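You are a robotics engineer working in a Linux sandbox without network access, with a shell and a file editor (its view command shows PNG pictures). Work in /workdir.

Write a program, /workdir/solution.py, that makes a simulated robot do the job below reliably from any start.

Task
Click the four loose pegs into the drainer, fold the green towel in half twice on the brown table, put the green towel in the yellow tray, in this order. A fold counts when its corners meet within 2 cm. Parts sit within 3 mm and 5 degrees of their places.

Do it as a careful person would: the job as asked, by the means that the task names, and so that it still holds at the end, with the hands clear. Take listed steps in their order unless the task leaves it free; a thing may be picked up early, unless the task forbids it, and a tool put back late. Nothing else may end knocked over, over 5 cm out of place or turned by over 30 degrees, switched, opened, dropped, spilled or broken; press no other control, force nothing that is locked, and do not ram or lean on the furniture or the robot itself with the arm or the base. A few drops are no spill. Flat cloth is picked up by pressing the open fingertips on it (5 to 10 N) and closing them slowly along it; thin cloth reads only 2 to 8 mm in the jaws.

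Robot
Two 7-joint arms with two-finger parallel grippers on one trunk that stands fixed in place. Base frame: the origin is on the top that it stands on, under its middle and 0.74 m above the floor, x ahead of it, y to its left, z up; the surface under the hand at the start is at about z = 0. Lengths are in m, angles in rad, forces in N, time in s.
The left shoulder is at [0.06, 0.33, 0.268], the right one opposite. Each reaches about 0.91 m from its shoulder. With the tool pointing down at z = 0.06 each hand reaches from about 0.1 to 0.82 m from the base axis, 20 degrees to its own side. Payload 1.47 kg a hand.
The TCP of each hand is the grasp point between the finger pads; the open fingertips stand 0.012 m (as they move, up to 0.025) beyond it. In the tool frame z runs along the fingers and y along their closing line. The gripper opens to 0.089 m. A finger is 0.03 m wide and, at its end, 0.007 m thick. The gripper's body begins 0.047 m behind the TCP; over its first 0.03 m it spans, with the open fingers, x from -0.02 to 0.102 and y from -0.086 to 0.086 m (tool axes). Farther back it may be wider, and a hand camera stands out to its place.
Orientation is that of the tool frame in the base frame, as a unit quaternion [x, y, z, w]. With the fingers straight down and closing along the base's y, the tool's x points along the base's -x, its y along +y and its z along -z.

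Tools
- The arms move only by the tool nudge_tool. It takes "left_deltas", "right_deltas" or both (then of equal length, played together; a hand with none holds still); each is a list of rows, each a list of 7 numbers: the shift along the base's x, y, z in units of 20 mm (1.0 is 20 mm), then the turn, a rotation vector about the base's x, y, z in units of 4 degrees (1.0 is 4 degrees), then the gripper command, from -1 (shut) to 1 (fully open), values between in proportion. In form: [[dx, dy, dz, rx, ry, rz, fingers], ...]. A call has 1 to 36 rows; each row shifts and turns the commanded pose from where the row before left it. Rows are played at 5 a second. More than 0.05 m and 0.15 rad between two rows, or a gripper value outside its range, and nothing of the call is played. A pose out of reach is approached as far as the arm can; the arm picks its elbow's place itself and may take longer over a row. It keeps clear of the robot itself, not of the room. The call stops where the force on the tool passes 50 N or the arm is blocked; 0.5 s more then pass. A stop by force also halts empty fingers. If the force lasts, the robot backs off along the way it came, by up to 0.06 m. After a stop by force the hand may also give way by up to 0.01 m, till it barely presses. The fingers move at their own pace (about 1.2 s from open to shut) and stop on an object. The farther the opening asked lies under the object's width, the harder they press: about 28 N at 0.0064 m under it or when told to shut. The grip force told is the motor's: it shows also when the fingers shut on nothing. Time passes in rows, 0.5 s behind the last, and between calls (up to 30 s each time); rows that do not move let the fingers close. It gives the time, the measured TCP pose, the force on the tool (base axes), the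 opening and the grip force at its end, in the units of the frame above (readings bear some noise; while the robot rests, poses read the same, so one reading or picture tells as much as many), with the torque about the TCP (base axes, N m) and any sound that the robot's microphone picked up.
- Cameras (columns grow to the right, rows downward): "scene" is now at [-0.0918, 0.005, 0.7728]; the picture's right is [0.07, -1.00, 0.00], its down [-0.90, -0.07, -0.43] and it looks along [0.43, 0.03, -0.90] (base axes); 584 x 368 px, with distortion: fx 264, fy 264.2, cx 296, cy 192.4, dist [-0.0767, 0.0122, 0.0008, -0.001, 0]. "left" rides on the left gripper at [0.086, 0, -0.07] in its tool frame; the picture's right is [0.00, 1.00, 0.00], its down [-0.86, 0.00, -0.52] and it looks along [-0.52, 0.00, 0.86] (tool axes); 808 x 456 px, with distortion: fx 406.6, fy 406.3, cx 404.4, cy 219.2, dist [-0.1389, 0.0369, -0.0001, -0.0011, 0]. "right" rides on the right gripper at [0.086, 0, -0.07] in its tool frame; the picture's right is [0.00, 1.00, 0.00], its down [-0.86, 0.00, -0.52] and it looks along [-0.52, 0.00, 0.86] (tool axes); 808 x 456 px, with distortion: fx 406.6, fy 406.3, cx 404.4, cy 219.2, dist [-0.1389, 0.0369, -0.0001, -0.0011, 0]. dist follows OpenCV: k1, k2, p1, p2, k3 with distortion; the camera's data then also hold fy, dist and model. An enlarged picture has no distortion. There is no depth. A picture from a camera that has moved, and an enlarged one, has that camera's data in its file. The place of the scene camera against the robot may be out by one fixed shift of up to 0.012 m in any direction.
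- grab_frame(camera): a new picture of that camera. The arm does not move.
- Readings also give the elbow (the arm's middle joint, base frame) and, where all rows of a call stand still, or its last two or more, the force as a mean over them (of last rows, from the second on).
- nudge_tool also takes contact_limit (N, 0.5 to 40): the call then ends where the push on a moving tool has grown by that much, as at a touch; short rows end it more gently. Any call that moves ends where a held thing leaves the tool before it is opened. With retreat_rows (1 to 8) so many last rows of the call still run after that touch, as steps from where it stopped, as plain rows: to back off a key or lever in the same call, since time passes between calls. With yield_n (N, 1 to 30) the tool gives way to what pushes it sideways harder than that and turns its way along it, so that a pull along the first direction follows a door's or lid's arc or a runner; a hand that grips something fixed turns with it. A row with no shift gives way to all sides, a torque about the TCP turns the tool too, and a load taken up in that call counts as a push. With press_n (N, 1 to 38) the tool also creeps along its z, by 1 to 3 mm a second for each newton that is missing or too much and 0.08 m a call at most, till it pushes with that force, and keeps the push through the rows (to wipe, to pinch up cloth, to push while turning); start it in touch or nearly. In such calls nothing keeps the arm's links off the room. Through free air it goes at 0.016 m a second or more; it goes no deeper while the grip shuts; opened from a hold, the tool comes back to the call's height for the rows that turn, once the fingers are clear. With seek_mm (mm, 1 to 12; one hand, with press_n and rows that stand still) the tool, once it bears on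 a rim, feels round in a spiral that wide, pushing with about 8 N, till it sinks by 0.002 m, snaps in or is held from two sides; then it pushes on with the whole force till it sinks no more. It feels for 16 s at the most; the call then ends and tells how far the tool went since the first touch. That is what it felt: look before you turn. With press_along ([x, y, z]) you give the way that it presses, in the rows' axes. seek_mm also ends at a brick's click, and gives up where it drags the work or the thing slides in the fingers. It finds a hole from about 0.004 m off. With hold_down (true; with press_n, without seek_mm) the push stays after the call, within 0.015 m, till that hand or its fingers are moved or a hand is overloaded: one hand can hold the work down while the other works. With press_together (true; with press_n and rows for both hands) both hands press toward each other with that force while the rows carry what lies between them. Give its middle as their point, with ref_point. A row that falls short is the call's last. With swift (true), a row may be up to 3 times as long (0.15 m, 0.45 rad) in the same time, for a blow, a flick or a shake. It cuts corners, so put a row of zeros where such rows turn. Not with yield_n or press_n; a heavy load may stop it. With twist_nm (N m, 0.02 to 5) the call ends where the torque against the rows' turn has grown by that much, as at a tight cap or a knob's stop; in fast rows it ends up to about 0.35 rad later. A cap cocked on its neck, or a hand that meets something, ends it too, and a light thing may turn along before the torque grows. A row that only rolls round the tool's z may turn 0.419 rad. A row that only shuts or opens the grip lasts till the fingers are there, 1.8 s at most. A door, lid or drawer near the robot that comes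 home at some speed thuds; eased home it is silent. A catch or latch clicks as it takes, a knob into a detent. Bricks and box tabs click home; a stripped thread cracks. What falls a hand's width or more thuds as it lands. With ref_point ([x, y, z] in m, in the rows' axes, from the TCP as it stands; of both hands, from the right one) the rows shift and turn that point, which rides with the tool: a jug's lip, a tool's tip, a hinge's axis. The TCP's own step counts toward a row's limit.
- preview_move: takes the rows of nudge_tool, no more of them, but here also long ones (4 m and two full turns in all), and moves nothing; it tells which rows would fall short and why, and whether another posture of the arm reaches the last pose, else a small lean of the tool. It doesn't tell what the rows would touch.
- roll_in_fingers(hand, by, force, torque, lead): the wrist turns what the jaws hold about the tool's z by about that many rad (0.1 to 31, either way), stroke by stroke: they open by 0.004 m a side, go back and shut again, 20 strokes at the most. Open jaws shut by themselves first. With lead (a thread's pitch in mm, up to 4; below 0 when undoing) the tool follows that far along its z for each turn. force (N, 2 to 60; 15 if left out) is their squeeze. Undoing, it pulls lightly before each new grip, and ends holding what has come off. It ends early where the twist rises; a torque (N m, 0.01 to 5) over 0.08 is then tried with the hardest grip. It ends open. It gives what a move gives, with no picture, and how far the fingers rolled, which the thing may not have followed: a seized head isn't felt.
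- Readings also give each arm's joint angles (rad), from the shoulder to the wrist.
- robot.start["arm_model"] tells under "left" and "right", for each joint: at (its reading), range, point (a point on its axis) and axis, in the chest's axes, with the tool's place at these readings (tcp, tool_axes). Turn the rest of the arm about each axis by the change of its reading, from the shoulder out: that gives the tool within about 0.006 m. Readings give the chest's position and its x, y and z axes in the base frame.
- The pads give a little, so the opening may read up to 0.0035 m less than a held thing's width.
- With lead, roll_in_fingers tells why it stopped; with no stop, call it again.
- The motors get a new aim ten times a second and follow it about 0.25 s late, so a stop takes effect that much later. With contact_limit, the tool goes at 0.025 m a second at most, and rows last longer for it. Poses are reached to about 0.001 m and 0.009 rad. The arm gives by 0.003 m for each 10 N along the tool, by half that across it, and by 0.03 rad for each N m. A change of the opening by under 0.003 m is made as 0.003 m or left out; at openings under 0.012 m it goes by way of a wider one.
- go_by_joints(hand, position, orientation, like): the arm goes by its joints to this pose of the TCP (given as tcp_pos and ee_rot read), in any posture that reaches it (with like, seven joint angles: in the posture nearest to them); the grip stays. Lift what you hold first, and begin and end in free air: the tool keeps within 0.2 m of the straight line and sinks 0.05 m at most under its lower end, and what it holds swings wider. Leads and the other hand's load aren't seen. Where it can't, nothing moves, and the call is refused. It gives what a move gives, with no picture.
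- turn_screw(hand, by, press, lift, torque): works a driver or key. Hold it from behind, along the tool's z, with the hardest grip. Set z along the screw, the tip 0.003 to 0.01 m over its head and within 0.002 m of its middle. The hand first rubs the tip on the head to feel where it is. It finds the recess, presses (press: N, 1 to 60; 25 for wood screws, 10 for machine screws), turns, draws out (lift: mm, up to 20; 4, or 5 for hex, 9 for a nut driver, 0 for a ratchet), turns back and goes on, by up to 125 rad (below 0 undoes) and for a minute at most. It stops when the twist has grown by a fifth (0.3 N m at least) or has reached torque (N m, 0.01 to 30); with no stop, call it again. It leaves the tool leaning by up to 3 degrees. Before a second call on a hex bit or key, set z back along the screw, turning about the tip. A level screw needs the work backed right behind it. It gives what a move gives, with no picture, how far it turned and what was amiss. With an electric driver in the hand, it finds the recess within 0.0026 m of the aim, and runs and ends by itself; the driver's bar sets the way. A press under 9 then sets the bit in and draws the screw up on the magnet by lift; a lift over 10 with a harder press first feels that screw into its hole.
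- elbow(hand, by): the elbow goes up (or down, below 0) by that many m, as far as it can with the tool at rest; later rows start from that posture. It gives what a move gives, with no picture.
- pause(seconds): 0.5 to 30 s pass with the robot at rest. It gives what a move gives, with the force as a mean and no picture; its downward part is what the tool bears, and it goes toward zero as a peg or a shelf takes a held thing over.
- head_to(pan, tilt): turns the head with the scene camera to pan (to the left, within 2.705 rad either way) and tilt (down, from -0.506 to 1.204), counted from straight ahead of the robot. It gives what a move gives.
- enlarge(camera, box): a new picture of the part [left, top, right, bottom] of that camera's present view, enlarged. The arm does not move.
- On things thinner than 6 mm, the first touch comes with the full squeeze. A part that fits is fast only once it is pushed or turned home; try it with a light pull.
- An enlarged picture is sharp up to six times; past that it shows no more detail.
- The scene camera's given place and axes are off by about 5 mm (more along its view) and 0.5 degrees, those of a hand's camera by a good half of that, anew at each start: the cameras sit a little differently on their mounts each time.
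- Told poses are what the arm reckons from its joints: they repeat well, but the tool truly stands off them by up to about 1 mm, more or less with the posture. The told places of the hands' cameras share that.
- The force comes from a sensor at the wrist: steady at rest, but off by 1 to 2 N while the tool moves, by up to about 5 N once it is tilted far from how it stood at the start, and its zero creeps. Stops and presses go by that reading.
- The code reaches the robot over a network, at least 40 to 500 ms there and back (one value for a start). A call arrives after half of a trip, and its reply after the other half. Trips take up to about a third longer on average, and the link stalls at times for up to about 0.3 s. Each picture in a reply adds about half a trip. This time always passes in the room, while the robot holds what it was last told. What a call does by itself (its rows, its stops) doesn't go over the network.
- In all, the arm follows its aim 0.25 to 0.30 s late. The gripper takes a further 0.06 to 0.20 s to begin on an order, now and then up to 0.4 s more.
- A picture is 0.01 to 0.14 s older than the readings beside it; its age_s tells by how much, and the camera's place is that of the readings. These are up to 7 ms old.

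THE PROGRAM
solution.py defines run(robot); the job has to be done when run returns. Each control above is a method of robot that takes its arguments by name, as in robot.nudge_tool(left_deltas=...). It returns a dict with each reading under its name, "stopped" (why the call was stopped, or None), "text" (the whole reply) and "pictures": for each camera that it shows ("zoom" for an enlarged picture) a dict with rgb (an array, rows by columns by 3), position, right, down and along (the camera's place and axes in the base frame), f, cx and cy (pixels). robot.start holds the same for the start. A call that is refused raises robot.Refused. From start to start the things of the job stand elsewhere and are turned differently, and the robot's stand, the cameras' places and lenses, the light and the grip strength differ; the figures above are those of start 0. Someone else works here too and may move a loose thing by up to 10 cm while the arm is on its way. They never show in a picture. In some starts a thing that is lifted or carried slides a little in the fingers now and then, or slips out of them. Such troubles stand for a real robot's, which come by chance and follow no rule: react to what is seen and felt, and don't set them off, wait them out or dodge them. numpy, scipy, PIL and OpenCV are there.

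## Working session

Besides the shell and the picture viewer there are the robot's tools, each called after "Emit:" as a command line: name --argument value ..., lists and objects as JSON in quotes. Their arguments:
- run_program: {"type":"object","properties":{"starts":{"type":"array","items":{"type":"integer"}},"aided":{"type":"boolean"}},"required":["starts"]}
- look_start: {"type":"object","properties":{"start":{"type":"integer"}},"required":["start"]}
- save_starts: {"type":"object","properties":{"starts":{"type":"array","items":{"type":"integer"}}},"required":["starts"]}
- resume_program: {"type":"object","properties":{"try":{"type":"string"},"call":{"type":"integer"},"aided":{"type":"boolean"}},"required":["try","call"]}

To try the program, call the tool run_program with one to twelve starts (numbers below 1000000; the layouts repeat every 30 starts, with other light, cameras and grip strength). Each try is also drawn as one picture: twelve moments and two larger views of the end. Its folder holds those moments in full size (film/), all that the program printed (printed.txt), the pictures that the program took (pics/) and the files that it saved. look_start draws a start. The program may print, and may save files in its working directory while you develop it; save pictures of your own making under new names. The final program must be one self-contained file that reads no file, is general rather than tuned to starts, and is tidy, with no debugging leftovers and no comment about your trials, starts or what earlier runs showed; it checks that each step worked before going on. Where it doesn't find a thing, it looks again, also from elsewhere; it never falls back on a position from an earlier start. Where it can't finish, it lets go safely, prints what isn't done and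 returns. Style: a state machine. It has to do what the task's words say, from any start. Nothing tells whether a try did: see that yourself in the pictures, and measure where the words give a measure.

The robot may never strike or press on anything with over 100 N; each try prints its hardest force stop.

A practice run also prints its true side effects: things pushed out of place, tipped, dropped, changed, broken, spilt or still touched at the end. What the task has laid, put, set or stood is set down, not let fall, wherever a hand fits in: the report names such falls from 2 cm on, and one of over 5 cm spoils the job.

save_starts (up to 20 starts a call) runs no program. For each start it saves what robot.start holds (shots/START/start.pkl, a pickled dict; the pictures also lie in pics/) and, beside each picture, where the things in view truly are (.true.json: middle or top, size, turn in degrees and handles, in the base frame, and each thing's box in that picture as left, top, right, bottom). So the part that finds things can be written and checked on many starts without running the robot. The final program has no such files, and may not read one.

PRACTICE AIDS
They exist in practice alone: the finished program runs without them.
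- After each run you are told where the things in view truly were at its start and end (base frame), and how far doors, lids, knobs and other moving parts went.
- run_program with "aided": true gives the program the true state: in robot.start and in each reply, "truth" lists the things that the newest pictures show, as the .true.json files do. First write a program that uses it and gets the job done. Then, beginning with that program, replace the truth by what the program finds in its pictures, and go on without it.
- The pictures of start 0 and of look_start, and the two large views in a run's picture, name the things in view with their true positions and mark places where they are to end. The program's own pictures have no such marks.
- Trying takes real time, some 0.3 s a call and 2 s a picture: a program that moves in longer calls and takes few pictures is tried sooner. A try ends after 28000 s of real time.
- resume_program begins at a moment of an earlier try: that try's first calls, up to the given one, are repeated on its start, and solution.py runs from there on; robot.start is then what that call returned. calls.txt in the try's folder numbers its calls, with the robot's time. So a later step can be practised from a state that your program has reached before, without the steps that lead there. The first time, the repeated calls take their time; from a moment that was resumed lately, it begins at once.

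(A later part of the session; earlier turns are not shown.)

```bash
cd /workdir; cat src/40_towel.py src/50_job.py src/60_spread.py
```

```text
# ---------------------------------------------------------------- seeing the towel
Corner = namedtuple("Corner", "tip inward flaw")


def disc(radius):
    cells = int(round(radius))
    return cv2.getStructuringElement(cv2.MORPH_ELLIPSE, (2 * cells + 1, 2 * cells + 1))


class Cloth:
    """The towel's outline on the table as one view shows it: its green, and the pale stripes next to that."""

    def __init__(self, view, low, high, step=0.0015, z=0.002):
        self.grid = grid = Grid(low, high, step)
        pixels = view.project(grid.level(z))
        self.seen = view.shows(pixels, 1)
        red, green, blue = (sample(plane, pixels) for plane in view.colours)
        tint = (green - red) / (green + red + 10)
        core = (tint > 0.06) & (green > 1.08 * blue) & (green > 22)
        core = cv2.morphologyEx(core.astype(np.uint8), cv2.MORPH_OPEN, disc(0.002 / step))
        beyond = cv2.distanceTransform(1 - core, cv2.DIST_L2, 3) * step
        wood = tint[(beyond < 0.06) & (tint < -0.06) & (blue > 0.35 * green)]
        pale = (tint > (0.52 * np.median(wood) if wood.size else -0.06)) & (blue > 0.52 * green) & (green > 45)
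        mask = (core | (pale & (beyond < 0.016))).astype(np.uint8)
        mask = cv2.morphologyEx(cv2.morphologyEx(mask, cv2.MORPH_CLOSE, disc(0.002 / step)), cv2.MORPH_OPEN, disc(1))
        outline = max(cv2.findContours(mask, cv2.RETR_EXTERNAL, cv2.CHAIN_APPROX_NONE)[0], key=cv2.contourArea,
                      default=np.zeros((1, 1, 2), np.int32))
        self.mask = cv2.drawContours(np.zeros_like(mask), [outline], 0, 1, cv2.FILLED)
        self.cells = outline[:, 0]
        self.outline = grid.place(self.cells)
        self.true_edge = ndimage.binary_erosion(self.seen, iterations=3)[self.cells[:, 1], self.cells[:, 0]]
        self.area = self.mask.sum() * step ** 2

    def covers(self, xy):
        return sample(self.mask, self.grid.cell(xy)) > 0

    def middle(self, near, radius):
        """The middle of the cloth within radius of a place; None if there is little of it."""
        within = np.linalg.norm(self.grid.xy - near, axis=-1) < radius
        covered = self.grid.xy[within & (self.mask > 0)]
        return covered.mean(0) if len(covered) > 0.15 * within.sum() else None

    def angles(self, radius):
        """At each point of the outline: the angle that the cloth fills within radius, and which way it lies."""
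        kernel = disc(radius / self.grid.step).astype(np.float32)
        offsets = np.arange(len(kernel), dtype=np.float32) - len(kernel) // 2
        columns, rows = self.cells.T

        def summed(weights, image):
            return cv2.filter2D(image.astype(np.float32), -1, weights, borderType=cv2.BORDER_CONSTANT)[rows, columns]

        return (2 * np.pi * summed(kernel / kernel.sum(), self.mask | ~self.seen),
                np.arctan2(summed(kernel * offsets[:, None], self.mask), summed(kernel * offsets, self.mask)))

    def branch(self, index, way, reach):
        """The line (a point, its way from the tip, its roughness) that the outline follows from one of its points."""
        points = self.outline[(index + way * np.arange(1 + len(self.outline) // 2)) % len(self.outline)]
        away = np.maximum.accumulate(np.linalg.norm(points - points[0], axis=1))
        part = points[(away > 0.01) & (away < reach)]
        if len(part) < 3:
            return points[0], np.zeros(2), 1.0
        _, spreads, (along, _) = np.linalg.svd(part - part.mean(0), full_matrices=False)
        return part.mean(0), along * np.sign(along @ (part[-1] - points[0])), spreads[1] / np.sqrt(len(part))

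    def corner_at(self, index, inward, reach=0.05):
        """A corner's flaw is near 0 where two straight edges meet square in a sharp tip, and over 2 where not."""
        tip = self.outline[index]
        (a, way_a, rough_a), (b, way_b, rough_b) = (self.branch(index, way, reach) for way in (1, -1))
        skew = abs(way_a @ way_b)
        if skew > 0.6 or max(rough_a, rough_b) > 0.004:
            return Corner(tip, inward, 8.0)
        meeting = a + way_a * np.linalg.solve(np.transpose([way_a, -way_b]), b - a)[0]
        blunt = np.linalg.norm(self.outline - meeting, axis=1).min()
        flaw = skew / 0.14 + (rough_a + rough_b) / 0.002 + blunt / 0.005
        if flaw < 2.5:
            tip, inward = self.outline[np.linalg.norm(self.outline - meeting, axis=1).argmin()], heading(way_a + way_b)
        return Corner(tip, float(inward), float(min(flaw, 8.0)))

    def corners(self, radius=0.03, widest=np.radians(150)):
        """The outline's corners, the sharpest first."""
        angles, inward = self.angles(radius)
        found = []
        for k in np.argsort(angles):
            near = np.linalg.norm(self.outline - self.outline[k], axis=1) < 0.6 * radius
            if angles[k] > widest:
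                break
            if angles[k] <= angles[near].min() and not near[found].any():
                found.append(k)
        return [self.corner_at(k, inward[k]) for k in found]

    def sides(self, frame, low, high):
        """The outline's two sides along a frame's x, in the band between two values of its y; None if not seen."""
        x, y = frame.local(self.outline[self.true_edge]).T
        parts = [x[(y > low) & (y < high) & (sign * x > 0.04)] for sign in (-1, 1)]
        return np.array([np.median(part) for part in parts]) if min(map(len, parts)) > 8 else None

    def box(self):
        """The smallest rectangle round the outline, its longer side first."""
        centre, size, angle = cv2.minAreaRect(self.outline.astype(np.float32))
        return Box(np.array(centre), np.radians(angle + 90 * (size[1] > size[0])), np.sort(size)[::-1])
# ---------------------------------------------------------------- the job: looking round
def lookout(hand, x=0.42, y=0.28):
    return Pose(np.array([x, y * SIDE[hand], 0.38]), 0.0, np.radians([12, 0]))


class Worker:
    """What all states share: the arms, what has been found, and looking round."""

    def __init__(self, robot):
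        self.arms = Arms(robot)
        self.table = self.tray = self.drainer = self.block = self.head_view = None
        self.calibrated = set()

    def begin(self):
        for hand in sorted(HANDS, key=lambda hand: -abs(self.arms.place(hand)[1])):
            self.arms.take_posture(hand, lookout(hand))
        self.arms.call("head_to", pan=0.0, tilt=1.12)
        return self.survey

    def calibrated_look(self, hand):
        """A picture with the fingers open, which also tells how the camera sits if that isn't known yet."""
        arms = self.arms
        picture = arms.picture(hand)
        mount = None if hand in self.calibrated else find_mount(View(picture))
        if mount is not None:
            arms.mount[hand] = mount
            self.calibrated.add(hand)
        return hand_view(picture, arms.place(hand), arms.mount[hand])

    def look_round(self, x=0.42, y=0.28):
        """Pictures of the whole table from both hands, with open and with shut fingers, and from the head."""
        arms = self.arms
        for hand in HANDS:
            if distance(arms.place(hand), lookout(hand, x, y).p) > 0.01 or arms.opening(hand) < 0.085:
                arms.swing_to(hand, lookout(hand, x, y), opening=MAX_OPENING)
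        arms.grip({hand: MAX_OPENING for hand in HANDS})
        views = [self.calibrated_look(hand) for hand in HANDS]
        arms.grip({hand: 0.012 for hand in HANDS})
        return views + [arms.look(camera) for camera in (*HANDS, "scene")]

    def note_drainer(self, drainer):
        """Keeps the drainer's pose, its sockets numbered as before."""
        if self.drainer is not None and abs(wrap(drainer.yaw - self.drainer.yaw)) > np.pi / 2:
            drainer = drainer._replace(yaw=drainer.yaw + np.pi)
        self.drainer = drainer

    def survey_things(self):
        """Finds the table and what stands on it, looking again from elsewhere if something is missed."""
        for spot in ((0.42, 0.28), (0.36, 0.17), (0.40, 0.38)):
            views = self.look_round(*spot)
            self.table = self.table or find_table(views)
            tray, drainer = find_tray(views, self.table), find_drainer(views[:-1], self.table)
            if tray and drainer:
                self.tray, self.head_view = tray, views[-1]
                self.note_drainer(drainer)
                return views
        raise Setback("the tray or the drainer was not found")
# ---------------------------------------------------------------- the job: spreading the towel
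TOWEL = np.array([0.37, 0.26])
TIPS = 0.025                # the shut fingertips stand this far below the TCP
HOVER_Z, HANG_Z = 0.12, 0.475
Grip = namedtuple("Grip", "depth opening lean anchored", defaults=(1.0,))     # depth: from the cloth's edge to the inner finger
GENTLE = 0.007              # the opening that holds a bunch of layers without knotting them
CORNER_TURN = np.radians(45)
MAST = Box(np.zeros(2), 0.0, np.array([0.15, 0.08]))
ROUGH = [Grip(0.045, 0.05, 2.0, 0.0), Grip(0.04, 0.052, 4.0)]
DEEP = Grip(0.05, 0.06, 6.0)


class Spreader(RoomMaker):
    """The states that get the crumpled towel flat, by moving one hand after the other to its free corners."""

    def __init__(self, robot):
        super().__init__(robot)
        self.holder = None      # the hand that has held the towel for longer
        self.splay = 0.0        # how far the two hands that hold it turn their cameras toward each other

    @property
    def lead(self):
        """The hand whose arm stands nearer to the patch."""
        return "left" if self.mid > 0 else "right"

    def abreast(self, ahead, span, z):
        """Both hands side by side, turned toward each other as far as there is room between them."""
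        turn = min(self.splay, np.interp(span, (0.16, 0.28), (0, 1.9)))
        ahead = min(ahead, 0.605 - 0.102 * max(np.cos(turn), 0.6) - self.far)
        poses = {hand: easy(hand, self.spot(ahead, SIDE[hand] * span / 2, z), -SIDE[hand] * turn) for hand in HANDS}
        return {hand: pose._replace(p=pose.p - at(TIPS * pose.lean, 0.0)) for hand, pose in poses.items()}

    def together(self, *stages, **options):
        self.arms.raise_elbows()
        return self.arms.travel({hand: [stage[hand] for stage in stages] for hand in HANDS}, **options)

    def span(self):
        return distance(*(self.arms.place(hand) for hand in HANDS))

    def overview(self, whole_table=False):
        """The towel as the head sees it."""
        low, high = (((0.0, -0.6), (0.68, 0.7)) if whole_table else
                     (self.spot(-0.31, -0.27, 0.0)[:2], self.spot(0.10, 0.27, 0.0)[:2]))
        bounds = at(list(itertools.product(*zip(low, high))), 0.0)
        return Cloth(self.arms.enlarge("scene", self.head_view, bounds, 4), low, high)

    def close_look(self, hand, near, reach=0.09):
        return Cloth(self.arms.look(hand), near - reach, near + reach, 0.001)

    # pinching
    def hand_fits(self, hand, xy, az, opening):
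        """Whether the hand can stand on the table there."""
        frame, other = Box(xy, az, None), self.arms.pose(OTHER[hand])
        body = frame.place([(0.105, 0.025), (0.105, -0.025), (0.0, 0.07), (0.0, -0.07), (-0.04, 0.0)])
        tips = frame.place(list(itertools.product((-0.016, 0.016), np.linspace(-1, 1, 15) * (opening / 2 + 0.008))))
        return (0.215 < distance(xy, BASE[hand]) < 0.70 and abs(wrap(az - radial(hand, xy))) < np.radians(135)
                and self.has_room(body) and MAST.outside(body).min() > 0.02
                and min(np.linalg.norm(body - point[:2], axis=1).min() for point in (other.p, BASE[OTHER[hand]])) > 0.11
                and self.table.outside(tips).max() < 0.015 and np.abs(self.tray.outside(tips) + 0.002).min() > 0.004
                and min(box.outside(tips).min() for box in (self.block, self.drainer)) > 0.002)

    def pinch_pose(self, hand, corner, grip=DEEP):
        """The hand closing along a corner's middle line, its camera on a side where there is room; or None.

        It leans so that the outer finger sweeps the table while the inner one rests on the cloth."""
        xy = corner.tip + (grip.depth - grip.opening / 2) * direction(corner.inward)
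        handy = radial(hand, xy) - 0.5 * SIDE[hand]
        for az in sorted(corner.inward + np.array([-1, 1]) * np.pi / 2, key=lambda az: abs(wrap(az - handy))):
            if self.hand_fits(hand, xy, az, grip.opening):
                return Pose(at(xy, TIPS), az, np.radians(grip.lean) * direction(corner.inward))
        return None

    def holds(self, hand):
        return self.arms.asked[hand] < 0.02 and self.arms.opening(hand) > 0.0012

    def firm_up(self, hand):
        """Shuts a gentle grip in which only a thin part of the towel lies."""
        if self.arms.asked[hand] == GENTLE and self.arms.opening(hand) < GENTLE + 0.001:
            self.arms.grip({hand: 0.0})

    def let_go(self, *hands):
        self.arms.grip({hand: 0.05 for hand in hands})

    def set_down(self, towards):
        """Opens hands that rest on the towel, keeping still the finger on the side where the towel lies."""
        self.arms.ease_fingers(towards, np.linspace(0.005, 0.054, 8))

    def hover(self, hand, pose, opening):
        way = self.route(hand, pose) if distance(self.arms.place(hand)[:2], pose.p[:2]) > 0.05 else []
        self.arms.go(hand, *way, pose._replace(p=at(pose.p, HOVER_Z)), opening=opening)

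    def touch_down(self, hand, pose, opening):
        self.arms.go(hand, *(pose._replace(p=at(pose.p, z)) for z in (0.08, 0.05)), step=0.03, opening=opening)
        self.arms.go(hand, pose._replace(p=at(pose.p, 0.012)), contact_limit=4, slack=0.02)

    def nip(self, hand, pose, grip, gently=False):
        """Presses the open fingertips on the cloth and closes them slowly; tells whether they hold it."""
        arms = self.arms
        self.touch_down(hand, pose, grip.opening)
        felt = [arms.place(hand)[2]]
        arms.ease_fingers({hand: grip.anchored * unit(pose.lean)}, [*np.arange(grip.opening, 0.0125, -0.005), GENTLE],
                          press_n=8, press_along=[0, 0, -1])
        felt += [arms.opening(hand), arms.squeeze(hand)]
        for rise in (0.005, 0.03, 0.04):
            if arms.asked[hand] == GENTLE:
                with contextlib.suppress(Slipped):
                    arms.go(hand, arms.shifted(hand, rise * UP), step=0.02, slack=0.02)
                felt += [arms.opening(hand)]
                self.firm_up(hand) if gently else arms.grip({hand: 0.0})
        note("pinched", hand, tuple(grip), felt, arms.place(hand), "w", arms.opening(hand))
        return self.holds(hand)

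    def pinch(self, hand, corner, grips=None):
        """Pinches a corner of the towel after a close look at it, deeper after a miss; gives the grip, or None."""
        gently = grips is None
        for grip in grips or (ROUGH[np.random.randint(2)], DEEP, DEEP):
            pose = self.pinch_pose(hand, corner, grip)
            if pose is None or not self.arms.reachable({hand: [*self.route(hand, pose), pose]}):
                note("unreachable", hand, pose and tuple(pose), self.arms.reading["text"][:300])
                break
            self.hover(hand, pose, grip.opening)
            near = [c for c in self.close_look(hand, corner.tip).corners()
                    if distance(c.tip, corner.tip) < 0.045 and abs(wrap(c.inward - corner.inward)) < 1.0]
            corner = min(near, key=lambda c: distance(c.tip, corner.tip) + 0.003 * c.flaw, default=None)
            note("corner", hand, corner and tuple(corner), true_near(corner))
            pose = corner and self.pinch_pose(hand, corner, grip)
            if pose is None:
                break
            if self.nip(hand, pose, grip, gently):
                return grip
            self.let_go(hand)
        return None

    def check_holds(self, *hands):
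        for hand in hands:
            self.firm_up(hand)
            if not self.holds(hand):
                raise Slipped("the towel slipped out")

    # states
    def take_corner(self):
        """Takes the towel, as it lies, by what looks most like one of its corners."""
        self.park(*HANDS)
        cloth = self.overview(whole_table=True)
        note_truth(self.arms)
        choices = sorted(itertools.product(cloth.corners(), HANDS), key=lambda choice: 0.08 * choice[0].flaw
                         - 4 * distance(choice[0].tip, cloth.outline.mean(0)) + 0.6 * (choice[1] != self.lead))
        for corner, hand in [choice for choice in choices if self.pinch_pose(choice[1], choice[0])][:4]:
            if self.pinch(hand, corner):
                self.holder = hand
                return self.lift_towel
            self.park(hand)
        raise Setback("no corner of the towel could be pinched")

    def in_lane(self, hand, along, z):
        """A pose over the lane that crosses the patch toward the leading hand's side."""
        place = self.spot(-0.06, along * SIDE[self.lead], z)
        place[1] = np.clip(place[1], BASE[hand][1] - 0.6, BASE[hand][1] + 0.6)
        return easy(hand, place)

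    def lift_towel(self):
        arms, hand = self.arms, self.holder
        start, end = arms.pose(hand), self.in_lane(hand, -0.17, 0.42)
        arms.go(hand, easy(hand, at(start.p + (end.p - start.p) / 3, 0.38), start.az), step=0.025)
        self.check_holds(hand)
        arms.raise_elbows()
        return self.take_tail if hand == self.lead else self.lay_out

    def lay_out(self):
        """Lays the towel down at full length, where the leading hand can take it."""
        arms, hand = self.arms, self.holder
        arms.swing_to(hand, self.in_lane(hand, -0.19, 0.44), step=0.03)
        arms.go(hand, *(self.in_lane(hand, *point) for point in ((-0.09, 0.31), (0.18, 0.11), (0.19, 0.06))), step=0.03)
        self.let_go(hand)
        return self.take_corner

    def take_tail(self):
        """The hanging towel ends in one of its corners: trails that on to the table and pinches it."""
        arms, holder, picker = self.arms, self.lead, OTHER[self.lead]
        arms.swing_to(holder, self.in_lane(holder, -0.19, HANG_Z), step=0.03)
        arms.go(holder, self.in_lane(holder, 0.08, 0.33), self.in_lane(holder, 0.23, 0.21), step=0.03)
        self.check_holds(holder)
        tails = [c for c in self.overview().corners() if self.pinch_pose(picker, c)]
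        note_truth(arms)
        tail = min(tails, key=lambda c: SIDE[holder] * c.tip[1] + 0.006 * c.flaw, default=None)
        if not (tail and self.pinch(picker, tail)):
            raise Setback("the towel's tail could not be pinched")
        self.splay = CORNER_TURN
        return self.open_up

    def stretch(self):
        """Lifts the towel between both hands and draws it taut; gives their span."""
        self.together(self.abreast(-0.06, np.clip(self.span(), 0.18, 0.27), 0.33))
        self.together(self.abreast(-0.06, 0.43, 0.33), contact_limit=2)
        note("stretch", self.span(), [self.arms.opening(h) for h in HANDS])
        self.check_holds(*HANDS)
        return self.span()

    def trail(self, span, hang, *then):
        """Lets the towel's lower part down on the patch, drawing it along so that nothing is tucked under."""
        self.together(self.abreast(-0.03, span, hang + 0.07), self.abreast(0.09, span, hang + 0.055), step=0.03)
        self.together(*(self.abreast(ahead, span, z) for ahead, z in
                        ((0.09, hang + 0.04), (-0.03, hang - 0.02), (-0.17, hang - 0.115), *then)), step=0.025)
        self.check_holds(*HANDS)

    def ends_straight(self, cloth):
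        """Whether the towel's far side, between the hands, is one straight edge."""
        rows = np.abs(cloth.grid.xy[:, 0, 1] - self.mid) < 0.085
        far = np.where(cloth.mask[rows], cloth.grid.xy[rows, :, 0], 0.0).max(1)
        line = np.polyfit(cloth.grid.xy[rows, 0, 1], far, 1)
        bend = np.abs(far - np.polyval(line, cloth.grid.xy[rows, 0, 1])).max()
        note("straight", far.min() - self.far, line[0], bend)
        return far.min() > self.far - 0.05 and abs(line[0]) < 0.3 and bend < 0.012

    def open_up(self):
        """Trails the taut towel on to the patch; unless it is open then, one hand moves to a free corner."""
        span = self.stretch() - 0.01
        self.trail(span, np.interp(span, (0.21, 0.30, 0.39), (0.35, 0.24, 0.225)), (-0.17, 0.11))
        cloth = self.overview()
        note_truth(self.arms)
        note("ears", [tuple(c) for c in cloth.corners() if c.tip[0] > self.far - 0.09])
        if self.ends_straight(cloth) and span > 0.275:
            self.splay = np.radians(105)
            self.together(self.abreast(-0.21, span, 0.07), self.abreast(-0.225, span, 0.042), step=0.02, slack=0.02)
            note("laid", [self.arms.place(h) for h in HANDS])
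            self.set_down({hand: direction(SIDE[hand] * (np.pi / 2 - self.splay)) for hand in HANDS})
            return self.take_edge
        ears = [c for c in cloth.corners() if abs(wrap(c.inward - np.pi)) < 1.2 and c.tip[0] > self.far - 0.085]

        def doubt(ear, picker):
            due = self.holder if span < 0.365 else "left" if ear.tip[1] > self.mid else "right"
            return 0.012 * ear.flaw - ear.tip[0] + 0.1 * (picker != due)

        choices = [(ear, picker) for ear in ears for picker in HANDS if self.pinch_pose(picker, ear)]
        if not choices:
            raise Setback("no corner of the towel lies free")
        ear, picker = min(choices, key=lambda choice: doubt(*choice))
        self.let_go(picker)
        self.holder = OTHER[picker]
        if not self.pinch(picker, ear):
            raise Setback("the towel's free corner could not be pinched")
        self.splay = np.pi / 2
        return self.open_up
```

```bash
cd /workdir; cat src/65_fold.py src/90_run.py dev/x_line.py dev/x_cloth.py dev/rec.py dev/res.py dev/tr.py
```

```text
# ---------------------------------------------------------------- the job: folding the towel
ASTRIDE = (0.044, 0.074)    # the openings for pinching up the first and the second fold's line
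FOLD_EDGE = Grip(0.036, 0.05, 6.0)
LAID_Z = 0.036
# From a hanging fold's touch-down to its place: the share of the way that is left, and the share of the height.
TRAILING = ((1.0, 1.0), (0.72, 0.82), (0.42, 0.52), (0.15, 0.16), (0.0, 0.0))


class Folder(Spreader):
    """The states that fold the towel twice, each time lifting it by the fold's line, and lay it in the tray."""

    def lying_box(self):
        """The towel as the head sees it, and the rectangle round it with its long side pointing left."""
        self.park(*HANDS)
        cloth = self.overview()
        box = cloth.box()
        note_truth(self.arms)
        note("box", tuple(box), cloth.area)
        return cloth, box._replace(yaw=box.yaw % np.pi)

    def look_down(self, hand, xy, az, z):
        self.arms.go(hand, *self.route(hand, easy(hand, at(xy, z), az)), easy(hand, at(xy, z), az), opening=ASTRIDE[0])
        return self.close_look(hand, xy, 0.23)

    def halfway(self, cloth, xy, az, band, length):
        """The place near xy, on a line across az, that lies midway between the towel's two sides."""
        frame = Box(xy, az - np.pi / 2, None)
        sides = cloth.sides(frame, *band)
        note("sides", sides)
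        if sides is None or abs(np.ptp(sides) - length) > 0.022:
            raise Setback("the towel does not lie as it should")
        return frame.place((sides.mean(), 0.0))

    def pinch_line(self, poses, opening):
        """Pinches up a ridge between fingers that both rest on the towel."""
        arms = self.arms
        for hand, pose in poses.items():
            self.touch_down(hand, pose, opening)
        arms.ease_fingers({hand: np.zeros(2) for hand in poses}, [*np.arange(opening, 0.0115, -0.004), GENTLE],
                          press_n=10, press_along=[0, 0, -1])
        note("gentle", [arms.opening(h) for h in poses])
        with contextlib.suppress(Slipped):
            arms.travel({hand: [arms.shifted(hand, 0.004 * UP)] for hand in poses}, slack=0.02)
        arms.grip({hand: 0.0 for hand in poses})
        note("nipped", [(arms.place(h), arms.opening(h)) for h in poses])
        self.check_holds(*poses)

    @staticmethod
    def trailing(end, back, hang, drag):
        """Places for a hand that lays what hangs from it down behind itself."""
        run, top = hang - TIPS + drag, hang + 0.004
        return [at(end + (run + 0.03) * back, top + 0.04), at(end + (run + 0.03) * back, top + 0.012),
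                *(at(end + left * run * back, LAID_Z + high * (top - LAID_Z)) for left, high in TRAILING)]

    def fold_once(self):
        arms = self.arms
        _, flat = self.lying_box()
        places = {}
        for hand in HANDS:
            az = flat.yaw + np.pi * (hand == "left")
            end = flat.centre - TOWEL[0] / 2 * direction(az)
            cloth = self.look_down(hand, end, az, 0.17)
            frame = Box(self.halfway(cloth, end, az, (0.03, 0.075), TOWEL[1]), az, None)
            inward, aside = frame.local(cloth.outline).T
            places[hand] = frame.place((np.median(inward[(np.abs(aside) < 0.015) & (inward < 0.05)]) + 0.016, 0.0))
        line = places["left"] - places["right"]
        half = np.linalg.norm(line) / 2 * np.array([0.0, 1.0, 0.0])
        self.pinch_line({hand: Pose(at(places[hand], TIPS), heading(-SIDE[hand] * line)) for hand in HANDS}, ASTRIDE[0])
        self.together({hand: easy(hand, at(places[hand], 0.17), heading(-SIDE[hand] * line)) for hand in HANDS}, step=0.015)
        end, back = (self.spot(-0.14, 0.0, 0.0)[:2], direction(0.0)) if CASE == "B" else (self.spot(0.0, 0.0, 0.0)[:2], direction(np.pi))
        way = [{hand: easy(hand, place + SIDE[hand] * half, -SIDE[hand] * np.pi / 2) for hand in HANDS}
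               for place in self.trailing(end, back, TOWEL[1] / 2 + 0.013, 0.06)]
        self.together(way[0], step=0.02)
        arms.look("left")
        note_truth(arms)
        self.together(*way[1:], step=0.012)
        self.set_down({hand: back for hand in HANDS})
        return self.fold_twice

    def fold_twice(self):
        arms, hand = self.arms, self.lead
        _, strip = self.lying_box()
        az = strip.yaw - np.pi / 2
        cloth = self.look_down(hand, strip.centre + 0.02 * direction(az), az, 0.22)
        middle = self.halfway(cloth, strip.centre, az, (-0.035, 0.035), TOWEL[0])
        middle = middle + OFFSET * direction(az)
        self.pinch_line({hand: Pose(at(middle, TIPS), az)}, ASTRIDE[1])
        arms.look(hand)
        note_truth(arms)
        arms.go(hand, easy(hand, at(middle, 0.23), az), step=0.015)
        back = np.array([0.0, -SIDE[self.tray_hand()]])
        end = self.spot(-0.09, 0.0, 0.0)[:2] - 0.11 * back
        way = [easy(hand, place, 0.0) for place in self.trailing(end, back, TOWEL[0] / 2 + 0.013, 0.06)]
        arms.go(hand, way[0], step=0.02)
        arms.look("scene")
        note_truth(arms)
        way = [pose._replace(lean=pose.lean + np.radians(lean) * back, p=pose.p - sink * UP) for pose, lean, sink in
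               zip(way, (0, 0, 5, 15, 30, 40, 45), (0, 0, 0, 0, 0.003, 0.008, 0.01))]
        arms.go(hand, *way[1:], step=0.012)
        arms.look(hand)
        note_truth(arms)
        arms.grip({hand: 0.016})
        arms.go(hand, arms.shifted(hand, at(-0.03 * back, 0.022)), arms.shifted(hand, at(-0.04 * back, 0.08)), step=0.01)
        return self.carry

    def carry(self):
        """Takes the folded towel by its last fold and trails it into the tray."""
        arms, hand = self.arms, self.tray_hand()
        self.park(OTHER[hand])
        self.look_at_tray()
        _, packet = self.lying_box()
        back = -SIDE[hand] * direction(packet.yaw)
        frame = Box(packet.centre - packet.size[0] / 2 * back, heading(back), None)
        inward, aside = frame.local(self.look_down(hand, frame.centre, packet.yaw - np.pi / 2, 0.17).outline).T
        edge = Corner(frame.place((np.median(inward[(np.abs(aside) < 0.02) & (inward < 0.05)]), 0.0)), frame.yaw, 0.0)
        pose = self.pinch_pose(hand, edge, FOLD_EDGE)
        if not (pose and self.nip(hand, pose, FOLD_EDGE)):
            raise Setback("the folded towel could not be pinched")
        arms.go(hand, *(easy(hand, at(pose.p[:2] + run * back, z), pose.az) for run, z in
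                        ((0.02, 0.09), (0.07, 0.17), (0.12, 0.27))), step=0.02)
        self.overview()
        note_truth(arms)
        ways = [[easy(hand, place + TRAY_FLOOR * UP, pose.az + yaw - frame.yaw) for place in
                 self.trailing(self.tray.centre - 0.072 * direction(yaw), direction(yaw), TOWEL[0] / 2 + 0.013, 0.0)]
                for yaw in (self.tray.yaw, self.tray.yaw + np.pi)]
        way = min(ways, key=lambda way: max(abs(wrap(pose.az - radial(hand, pose.p))) for pose in way))
        arms.swing_to(hand, way[0]._replace(p=at(way[0].p, 0.27)), step=0.02)
        arms.go(hand, *way, step=0.012)
        arms.look("scene")
        note_truth(arms)
        self.set_down({hand: unit((way[0].p - way[-1].p)[:2])})
        self.park(hand)
        self.look_down(hand, self.tray.centre, radial(hand, self.tray.centre), 0.22)
        note_truth(arms)
        return self.tidy_up

    def tidy_up(self):
        if self.tray_home:
            self.slide_tray(self.tray_home.centre)
        self.park(*HANDS)
        return None
# ---------------------------------------------------------------- the state machine
class Job(PegWorker):
    setbacks = 0

    def again(self, state, why):
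        note("AGAIN", why)
        self.setbacks += 1
        return state if self.setbacks < 4 else None

    def pegs_done(self):
        print("pegs done")
        return None

    def work(self, state):
        while state:
            note("state", state.__name__)
            try:
                state = state()
            except Setback as setback:
                print("setback:", setback)
                note("SETBACK", setback)
                self.setbacks += 1
                if self.arms.opening(self.hand or "left") > 0.005 and self.arms.asked[self.hand or "left"] == 0 or self.setbacks > 1:
                    return
                self.arms.go(self.hand, self.arms.pose(self.hand)._replace(p=at(self.arms.place(self.hand), CARRY_Z)))
                state = self.survey


def run(robot):
    job = Job(robot)
    job.work(job.begin)
class Exp(Dev):
    def closeup(self,hand,xy,tag):
        v=self.arms.look(hand); self.arms.enlarge(hand,v,at(xy+np.array([[.06,.06],[-.06,.06],[.06,-.06],[-.06,-.06]]),0.),2); note(tag); note_truth(self.arms)
    def iron(self,tip,inward):
        arms=self.arms; g=Grip(.062,.05,3.)
        for hand in sorted(HANDS,key=lambda h:distance(BASE[h],tip)):
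            pose=self.pinch_pose(hand,Corner(tip,inward,0),g)
            if pose and arms.reachable({hand:[*self.route(hand,pose),pose]}): break
        else: note('no iron'); return
        d=direction(inward); self.hover(hand,pose,.05); self.closeup(hand,tip+.02*d,'before')
        start=Pose(at(tip+.058*d,.05),pose.az,-np.radians(3)*d)
        arms.go(hand,start._replace(p=at(start.p,.08)),opening=.0); arms.grip({hand:0.}); arms.go(hand,start)
        arms.go(hand,start._replace(p=at(start.p,.012)),contact_limit=4,slack=.02); note('touch',arms.place(hand))
        arms.ease_fingers({hand:d},np.linspace(0,.07,20),press_n=7,press_along=[0,0,-1]); note('ironed',arms.place(hand),arms.force(hand))
        arms.go(hand,arms.shifted(hand,.02*UP),step=.01,slack=.02); self.hover(hand,pose,.05); self.closeup(hand,tip+.02*d,'after'); self.park(hand)
    def truth_box(self):
        cloth=self.overview(); note_truth(self.arms); b=cloth.box(); note('box',tuple(b)); return b
    def take_edge(self):
        self.park(*HANDS); b=self.truth_box(); own=_last['own']
        for k,c in enumerate(own):
            l=np.sign(b.local(c)); tip=b.place(l*np.minimum(b.size,TOWEL)/2)
            if distance(tip,c[:2])>.02: note('iron',k); self.iron(tip,heading(b.place(-l)-b.centre))
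        return self.fold_once
    def tidy_up(self): return None
    def carry(self): self.lying_box(); self.look_down(self.lead,_last['own'].mean(0)[:2],0.,.17)
CASE='B'; OFFSET=.008
def run(robot):
    j=Exp(robot); j.go_on(j.restore() if RESUME else j.begin)
import time as _tm, traceback, base64; _t0=_tm.time()
RESUME=None
def _plain(v): return ('Box',tuple(v)) if isinstance(v,Box) else v
class Dev(Job,Folder):
    n=0
    def pegs_done(self): return self.make_room
    def put_down(self):
        for h in HANDS: self.firm_up(h)
        held=[h for h in HANDS if self.holds(h)]
        if len(held)==2: self.together(self.abreast(-.04,min(self.span(),.3),.25),self.abreast(-.15,min(self.span(),.3),.07),step=.03)
        elif held:
            self.holder=held[0]; self.let_go(OTHER[held[0]]); self.park(OTHER[held[0]]); return self.lift_towel
        self.let_go(*HANDS); return self.take_corner
    def dump(self,state):
        d={k:_plain(v) for k,v in self.__dict__.items() if k not in('arms','head_view')}
        with open('states.pkl','ab') as f: _pk.dump(dict(call=_n[2],state=state.__name__,job=d,mount=self.arms.mount,asked=dict(self.arms.asked)),f)
    def restore(self):
        s=_pk.loads(base64.b64decode(RESUME[min(RESUME,key=lambda t:abs(t-self.arms.reading['t']))])); _n[2]=s['call']
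        self.__dict__.update({k:Box(*v[1]) if isinstance(v,tuple) and v[0]=='Box' else v for k,v in s['job'].items()})
        self.arms.mount,self.arms.asked=s['mount'],s['asked']; self.n=0
        self.arms.call('pause',seconds=.5); self.head_view=self.arms.look('scene'); return getattr(self,s['state'])
    def go_on(self,state):
        t0=_n[1]
        while state:
            note('state',state.__name__,int(_tm.time()-_t0)); self.dump(state)
            try: state=state()
            except Setback as s:
                note('SETBACK',s); self.arms.look('scene'); note_truth(self.arms); self.n+=1
                if self.n>4 or self.far is None or state.__name__ in('make_room','carry','tidy_up','fold_twice'): return
                state=self.put_down
            except Exception: note(traceback.format_exc()); return
            if _n[1]-t0>LIMIT and state and state.__name__ not in('fold_once','fold_twice','carry','take_edge','tidy_up'): return
    def survey(self):
        nxt=super().survey()
        return self.make_room if self.table.centre[0]>.25 and SKIP_FLIPPED_PEGS else nxt
SKIP_FLIPPED_PEGS=True; LIMIT=520
def run(robot):
    j=Dev(robot); j.go_on(j.restore() if RESUME else j.begin)
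# development recorder: note() log + every view pickled
import pickle as _pk, os as _os
_log=open('log.txt','w'); _n=[0,0.0,0]
def _fmt(x):
    if isinstance(x,(float,np.floating)): return f'{x:.4g}'
    if isinstance(x,np.ndarray): return np.array2string(x,precision=4,suppress_small=True,separator=',',max_line_width=999).replace(' ','').replace('\n','')
    if isinstance(x,(tuple,list)): return '('+' '.join(_fmt(y) for y in x)+')'
    if isinstance(x,dict): return '{'+' '.join(f'{k}:{_fmt(y)}' for k,y in x.items())+'}'
    return str(x)
def note(*a): print(f'c{_n[2]} t{_n[1]:.0f} v{_n[0]}',*map(_fmt,a),file=_log,flush=True)
_call=Arms.call
def _rec_call(self,control,**kw):
    _n[2]+=1
    r=_call(self,control,**kw); _n[1]=r.get('t',_n[1])
    if r.get('heard') and control!='x': note('heard',r['heard'])
    if r.get('stopped') and 'as much as' not in r['stopped']: note('stopped',r['stopped'])
    if control in('grab_frame','enlarge'):
        _n[0]+=1; cam=kw['camera']; pic=dict(list(r['pictures'].values())[0]); pic['rgb']=cv2.imencode('.jpg',np.ascontiguousarray(pic['rgb']),[cv2.IMWRITE_JPEG_QUALITY,97,cv2.IMWRITE_JPEG_SAMPLING_FACTOR,cv2.IMWRITE_JPEG_SAMPLING_FACTOR_444])[1]
        with open('views.pkl','ab') as f: _pk.dump(dict(n=_n[0],call=_n[2],cam=cam,zoom=control=='enlarge',pic=pic,mount=self.mount.get(cam),tcp={h:self.place(h) for h in HANDS},pose={h:tuple(self.pose(h)) for h in HANDS},w={h:self.opening(h) for h in HANDS},truth=r.get('truth')),f)
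    return r
Arms.call=_rec_call
def own_corners(arms):
    return _last.get('own')
_last={}
_call2=Arms.call
def _truth_call(self,control,**kw):
    r=_call2(self,control,**kw)
    for t in r.get('truth') or []:
        if 'own_corners' in t and control in('grab_frame','enlarge'): _last['own']=np.array(t['own_corners']); _last['t']=t
    return r
Arms.call=_truth_call
def note_truth(arms):
    if 'own' in _last: note('  TRUTH',_last['own'],'open',_last['t'].get('lies_open'),'top',_last['t'].get('top_z'),'tcp',[arms.place(h) for h in HANDS])
def true_near(corner):
    if corner is None or 'own' not in _last: return ''
    d=np.linalg.norm(_last['own'][:,:2]-corner.tip,axis=1); return f'true#{d.argmin()} {d.min()*1000:.0f}mm z{_last["own"][d.argmin(),2]:.3f}'
import time as _tm; _t0=_tm.time()
# res.py RUN_startS:STATE[:k] ... : appends the job's states to solution.py (picked by the robot's time); prints the calls to resume from
import sys,pickle,base64,re
R={}
for a in sys.argv[1:]:
    run,state,*k=a.split(':'); S=[]
    with open(f'/workdir/runs/{run}/states.pkl','rb') as f:
        while True:
            try: S.append(pickle.load(f))
            except EOFError: break
    s=[s for s in S if s['state']==state][int(k[0]) if k else -1]
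    t=[int(m[1]) for l in open(f'/workdir/runs/{run}/log.txt') for m in [re.match(rf'c{s["call"]} t(\d+) ',l)] if m][-1]
    R[t]=base64.b64encode(pickle.dumps(s)); print(run,'call',s['call'],'t',t)
open('/workdir/solution.py','a').write(f'\nRESUME={R!r}\n')
# tr.py RUN : compact log; true corners as offsets (mm) when they are gathered
import re,glob,sys,numpy as np,itertools
def spread(C): return max(np.linalg.norm(a-b) for a,b in itertools.combinations(C,2))
a=lambda v:'('+' '.join(f'{x:.0f}' for x in v)+')'
for f in sorted(glob.glob(f'/workdir/runs/{sys.argv[1]}*/log.txt')):
    print(f.split('/')[-2]); on=len(sys.argv)<3
    for l in open(f):
        p=l.split()
        if len(p)>4 and p[3]=='state' and len(sys.argv)>2: on=p[4] in sys.argv[2:]
        if not on: continue
        if len(p)>4 and p[3]=='TRUTH':
            C=np.array(eval(p[4]))*1000
            if spread(C)<90: print(' ',p[2],'  T4',*(a(c-[*C[:,:2].mean(0),0]) for c in C),f'3D {spread(C):.0f} xy {spread(C[:,:2]):.0f} top {float(p[8])*1000:.0f} at',a(C.mean(0)[:2]))
            elif np.linalg.norm(C[0]-C[1])<90: print(' ',p[2],'  T2 0-1',a(C[0]-C[1]),'3-2',a(C[3]-C[2]),'z',a(C[:,2]),'at',a(C[0,:2]),a(C[3,:2]))
            else: print(' ',p[2],'  T',*(a(c) for c in C))
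        else: print(' ',(l.strip() if len(p)>3 and p[3]=='state' else ' '.join(p[2:]))[:170])
```

```bash
cd /workdir; cat dev/old_65_fold.py; ls runs; cat shots/0/pics/*scene*.true.json | head -80
```

```text
# ---------------------------------------------------------------- the job: folding the towel
ONE_LAYER, TWO_LAYERS, FOUR_LAYERS = Grip(0.036, 0.05, 3.0), Grip(0.045, 0.06, 5.0), Grip(0.052, 0.066, 8.0)


class Folder(Spreader):
    """The states that fold the towel twice and lay it in the tray."""

    def far_edge(self, cloth):
        """The corners, by hand, of a whole long edge that lies straight at the patch's far side; or None."""
        found = {hand: [c for c in cloth.corners() if abs(wrap(c.inward + SIDE[hand] * 0.75 * np.pi)) < 0.6
                        and c.tip[0] > self.far - 0.09] for hand in HANDS}
        for left, right in itertools.product(*found.values()):
            line, ahead = np.linspace(left.tip, right.tip, 30)[3:-3], -across(unit(left.tip - right.tip))
            if (abs(distance(left.tip, right.tip) - TOWEL[0] + 0.007) < 0.022
                    and cloth.covers(line - 0.015 * ahead).all() and not cloth.covers(line + 0.02 * ahead).any()):
                return {"left": left, "right": right}
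        return None

    def take_edge(self):
        self.park(*HANDS)
        cloth = self.overview()
        note_truth(self.arms)
        note("flat", tuple(cloth.box()), cloth.area, [tuple(c) for c in cloth.corners()])
        corners = self.far_edge(cloth)
        if not corners:
            raise Setback("the towel's far edge does not lie free")
        if not all(self.pinch(hand, corners[hand], [ONE_LAYER] * 3) for hand in HANDS):
            raise Setback("a far corner of the towel could not be pinched")
        self.splay = CORNER_TURN
        return self.fold_once

    def lying_corner(self, hand):
        """The corner of the towel's lower half on that hand's side."""
        near, inward = self.spot(0.0, SIDE[hand] * TOWEL[0] / 2, 0.0)[:2], -SIDE[hand] * 0.75 * np.pi
        found = [c for c in self.close_look(hand, near).corners()
                 if abs(wrap(c.inward - inward)) < 0.6 and distance(c.tip, near) < 0.07]
        if not found:
            raise Setback("a corner of the towel's lower half does not lie free")
        return min(found, key=lambda c: c.tip @ direction(inward))

    def fold_once(self):
        """Hangs the towel from one long edge, lays its lower half and brings the held corners on to the lying ones."""
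        arms, span = self.arms, self.span() - 0.004
        self.together(self.abreast(-0.07, span, 0.16), self.abreast(-0.09, span, 0.28), step=0.03)
        self.trail(span, 0.245, (-0.205, 0.10))
        peering = {hand: pose._replace(lean=np.radians(15) * direction(pose.az))
                   for hand, pose in self.abreast(-0.10, span, 0.11).items()}
        self.together(self.abreast(-0.15, span, 0.115), peering, step=0.02)
        left, right = (self.lying_corner(hand) for hand in HANDS)
        note_truth(arms)
        note("tips", tuple(left), tuple(right), span)
        ahead = -across(unit(left.tip - right.tip))
        middle = (left.tip + right.tip) / 2 - (ONE_LAYER.depth * np.cos(CORNER_TURN) - 0.001) * ahead
        self.together(*({hand: easy(hand, at(middle + SIDE[hand] * span / 2 * across(ahead) - short * ahead, z),
                                    heading(ahead) - SIDE[hand] * CORNER_TURN) for hand in HANDS}
                        for short, z in ((0.02, 0.06), (0.003, 0.042), (0.0, 0.033))), step=0.01, slack=0.002)
        arms.look("left")
        note_truth(arms)
        self.set_down({hand: direction(heading(ahead) - SIDE[hand] * 0.75 * np.pi) for hand in HANDS})
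        return self.fold_twice

    def look_down(self, hand, near, az):
        """The towel round a place, seen from above it."""
        self.arms.go(hand, *self.route(hand, easy(hand, at(near + 0.015 * direction(az), 0.2), az)), opening=MAX_OPENING)
        return self.close_look(hand, near, 0.13)

    def strip_end(self, hand, near, inward):
        """The middle of the folded towel's end, from close by."""
        frame = Box(near, inward, None)
        local = frame.local(self.look_down(hand, near, np.arctan(np.tan(inward + np.pi / 2))).outline)
        sides = local[(local[:, 0] > 0.02) & (local[:, 0] < 0.06), 1]
        if len(sides) < 20:
            raise Setback("the folded towel is no longer where it was")
        middle = (sides.max() + sides.min()) / 2
        end = local[(np.abs(local[:, 1] - middle) < 0.045) & (local[:, 0] < 0.04)]
        slope, offset = np.polyfit(end[:, 1] - middle, end[:, 0], 1)
        note("end", frame.place((offset, middle)), slope, "width", np.ptp(sides))
        return Corner(frame.place((offset, middle)), inward - np.arctan(slope), 0.0)

    def fold_twice(self):
        arms, hand = self.arms, self.lead
        self.park(*HANDS)
        cloth = self.overview()
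        strip = cloth.box()
        note_truth(arms)
        note("strip", tuple(strip), cloth.area)
        along = direction(strip.yaw) * np.sign(direction(strip.yaw)[1]) * SIDE[self.tray_hand()]
        goal = self.strip_end(hand, strip.centre + strip.size[0] / 2 * along, heading(-along))
        end = self.strip_end(hand, strip.centre - strip.size[0] / 2 * along, heading(along))
        start = self.pinch_pose(hand, end, TWO_LAYERS)
        if not (start and self.nip(hand, start, TWO_LAYERS)):
            raise Setback("the folded towel's end could not be pinched")
        start = Pose(at(end.tip + TWO_LAYERS.depth * direction(end.inward), TIPS + 0.002), start.az)
        finish = Pose(at(goal.tip + TWO_LAYERS.depth * direction(goal.inward), 0.037),
                      start.az + wrap(goal.inward + np.pi - end.inward))
        rise, angles = 0.4 * distance(start.p, finish.p), np.linspace(0, np.pi, 11)[1:]
        arc = [blend(start, finish, (1 - np.cos(angle)) / 2) for angle in angles]
        arms.go(hand, *(pose._replace(p=pose.p + rise * np.sin(angle) * UP) for pose, angle in zip(arc, angles)), step=0.015)
        arms.look(hand)
        note_truth(arms)
        self.set_down({hand: direction(goal.inward)})
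        return self.carry

    def carry(self):
        """Takes the folded towel by its four corners and trails it into the tray."""
        arms, hand = self.arms, self.tray_hand()
        self.park(OTHER[hand])
        self.look_at_tray()
        self.park(*HANDS)
        cloth = self.overview()
        packet = cloth.box()
        note_truth(arms)
        note("folded", tuple(packet), cloth.area)
        along = direction(packet.yaw) * np.sign(direction(packet.yaw)[1]) * SIDE[hand]
        ahead = -SIDE[hand] * across(along)
        near, inward = packet.centre + packet.size @ (along, ahead) / 2, heading(-along - ahead)
        corner = min(self.look_down(hand, near, heading(ahead)).corners(), key=lambda c: distance(c.tip, near))
        corner = corner._replace(inward=inward)
        note("stack", tuple(corner))
        pose = self.pinch_pose(hand, corner, FOUR_LAYERS)
        if not (pose and self.nip(hand, pose, FOUR_LAYERS)):
            raise Setback("the folded towel could not be pinched")
        held = corner.tip + FOUR_LAYERS.depth * direction(inward)
        trail = unit(packet.centre - held)
        arms.go(hand, *(easy(hand, at(held + run * trail, z), pose.az) for run, z in
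                        ((0.01, 0.09), (0.06, 0.17), (0.10, 0.28))), step=0.02)
        self.overview()
        note_truth(arms)
        ways = []
        for yaw in (self.tray.yaw, self.tray.yaw + np.pi):
            goal = Box(self.tray.centre, yaw, None)
            ways.append([easy(hand, at(goal.place(packet.local(held + run * trail)), z), pose.az + yaw - packet.yaw)
                         for run, z in ((0.215, 0.28), (0.215, 0.245), (0.125, 0.195), (0.025, 0.09), (0.0, 0.045))])
        way = min(ways, key=lambda way: max(abs(wrap(pose.az - radial(hand, pose.p))) for pose in way))
        arms.swing_to(hand, way[0], step=0.02)
        arms.go(hand, *way[1:], step=0.015)
        arms.look("scene")
        note_truth(arms)
        self.set_down({hand: direction(inward + way[-1].az - pose.az)})
        self.park(hand)
        arms.enlarge("scene", self.head_view, at(self.tray.place([(.15, .12), (-.15, .12), (.15, -.12), (-.15, -.12)]), 0.0), 4)
        note_truth(arms)
        return self.tidy_up

    def tidy_up(self):
        if self.tray_home:
            self.slide_tray(self.tray_home.centre)
        self.park(*HANDS)
        return None
003_start0
004_start0
005_start0
006_start0
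007_start0
008_start0
009_start0
010_start0
011_start0
012_start5
012_start8
013_start5
014_start0
014_start10
014_start15
014_start19
014_start2
014_start24
014_start27
014_start3
014_start4
014_start5
014_start6
014_start8
015_start0
015_start19
015_start5
016_start0
016_start5
017_start30
017_start35
017_start38
017_start45
017_start48
017_start57
018_start35
018_start45
018_start61
018_start62
018_start63
018_start64
018_start73
018_start77
018_start80
018_start82
018_start86
018_start89
019_start45
020_start13
020_start20
020_start22
020_start5
021_start13
021_start22
021_start5
022_start13
022_start20
022_start22
022_start26
022_start5
023_start13
023_start20
023_start22
023_start5
024_start13
024_start20
024_start26
024_start5
025_start10
025_start13
025_start20
025_start26
025_start7
026_start10
026_start13
026_start20
026_start22
026_start4
026_start7
027_start13
028_start1
028_start12
028_start14
028_start15
028_start17
028_start25
028_start26
028_start27
028_start29
028_start5
028_start6
028_start9
029_start120
029_start121
029_start125
029_start128
029_start129
029_start132
029_start134
029_start135
029_start137
029_start145
029_start146
029_start147
030_start128
031_start145
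032_start145
033_start145
034_start145
035_start145
036_start145
037_start145
{"time_s": 0.0, "things": [{"name": "drainer peg", "centre": [0.432, -0.254, 0.061], "size": [0.018, 0.018, 0.109], "yaw": 55.0, "tilt": 0, "foot_top_z": [0.006, 0.115], "box": [382, 136, 395, 156]}, {"name": "drainer peg", "centre": [0.391, -0.226, 0.061], "size": [0.018, 0.018, 0.109], "yaw": 55.0, "tilt": 0, "foot_top_z": [0.006, 0.115], "box": [374, 146, 386, 166]}, {"name": "drainer peg", "centre": [0.461, -0.213, 0.061], "size": [0.018, 0.018, 0.109], "yaw": 55.0, "tilt": 0, "foot_top_z": [0.006, 0.115], "box": [370, 127, 381, 149]}, {"name": "drainer peg", "centre": [0.42, -0.185, 0.061], "size": [0.018, 0.018, 0.109], "yaw": 55.0, "tilt": 0, "foot_top_z": [0.006, 0.115], "box": [361, 137, 373, 158]}, {"name": "green towel", "centre": [0.278, -0.026, 0.02], "corners": [[0.379, -0.001, 0.015], [0.343, 0.051, 0.001], [0.146, -0.044, 0.001], [0.165, -0.091, 0.006]], "top_z": 0.06, "own_corners": [[0.373, -0.005, 0.001], [0.283, 0.02, 0.001], [0.146, -0.044, 0.001], [0.229, -0.017, 0.025]], "lies_open": 0.19, "box": [293, 163, 335, 233]}, {"name": "brown table", "top": [0.165, 0.03, 0.0], "size": [1.29, 0.69], "yaw": -90.0}, {"name": "yellow tray", "top": [0.305, 0.338, 0.004], "size": [0.192, 0.252], "yaw": -108.0}, {"name": "peg block", "centre": [0.426, -0.22, 0.01], "size": [0.09, 0.09, 0.02], "yaw": 55.0, "tilt": 0, "foot_top_z": [0.0, 0.02], "box": [355, 143, 392, 174]}, {"name": "glassware drainer", "centre": [0.225, -0.255, 0.064], "size": [0.115, 0.17, 0.127], "yaw": 90.0, "tilt": 0, "foot_top_z": [0.0, 0.127], "box": [368, 186, 416, 240]}, {"name": "yellow tray", "centre": [0.305, 0.338, 0.011], "size": [0.2, 0.26, 0.022], "yaw": 72.0, "tilt": 0, "foot_top_z": [0.0, 0.022], "box":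 [159, 137, 249, 221]}]}
```

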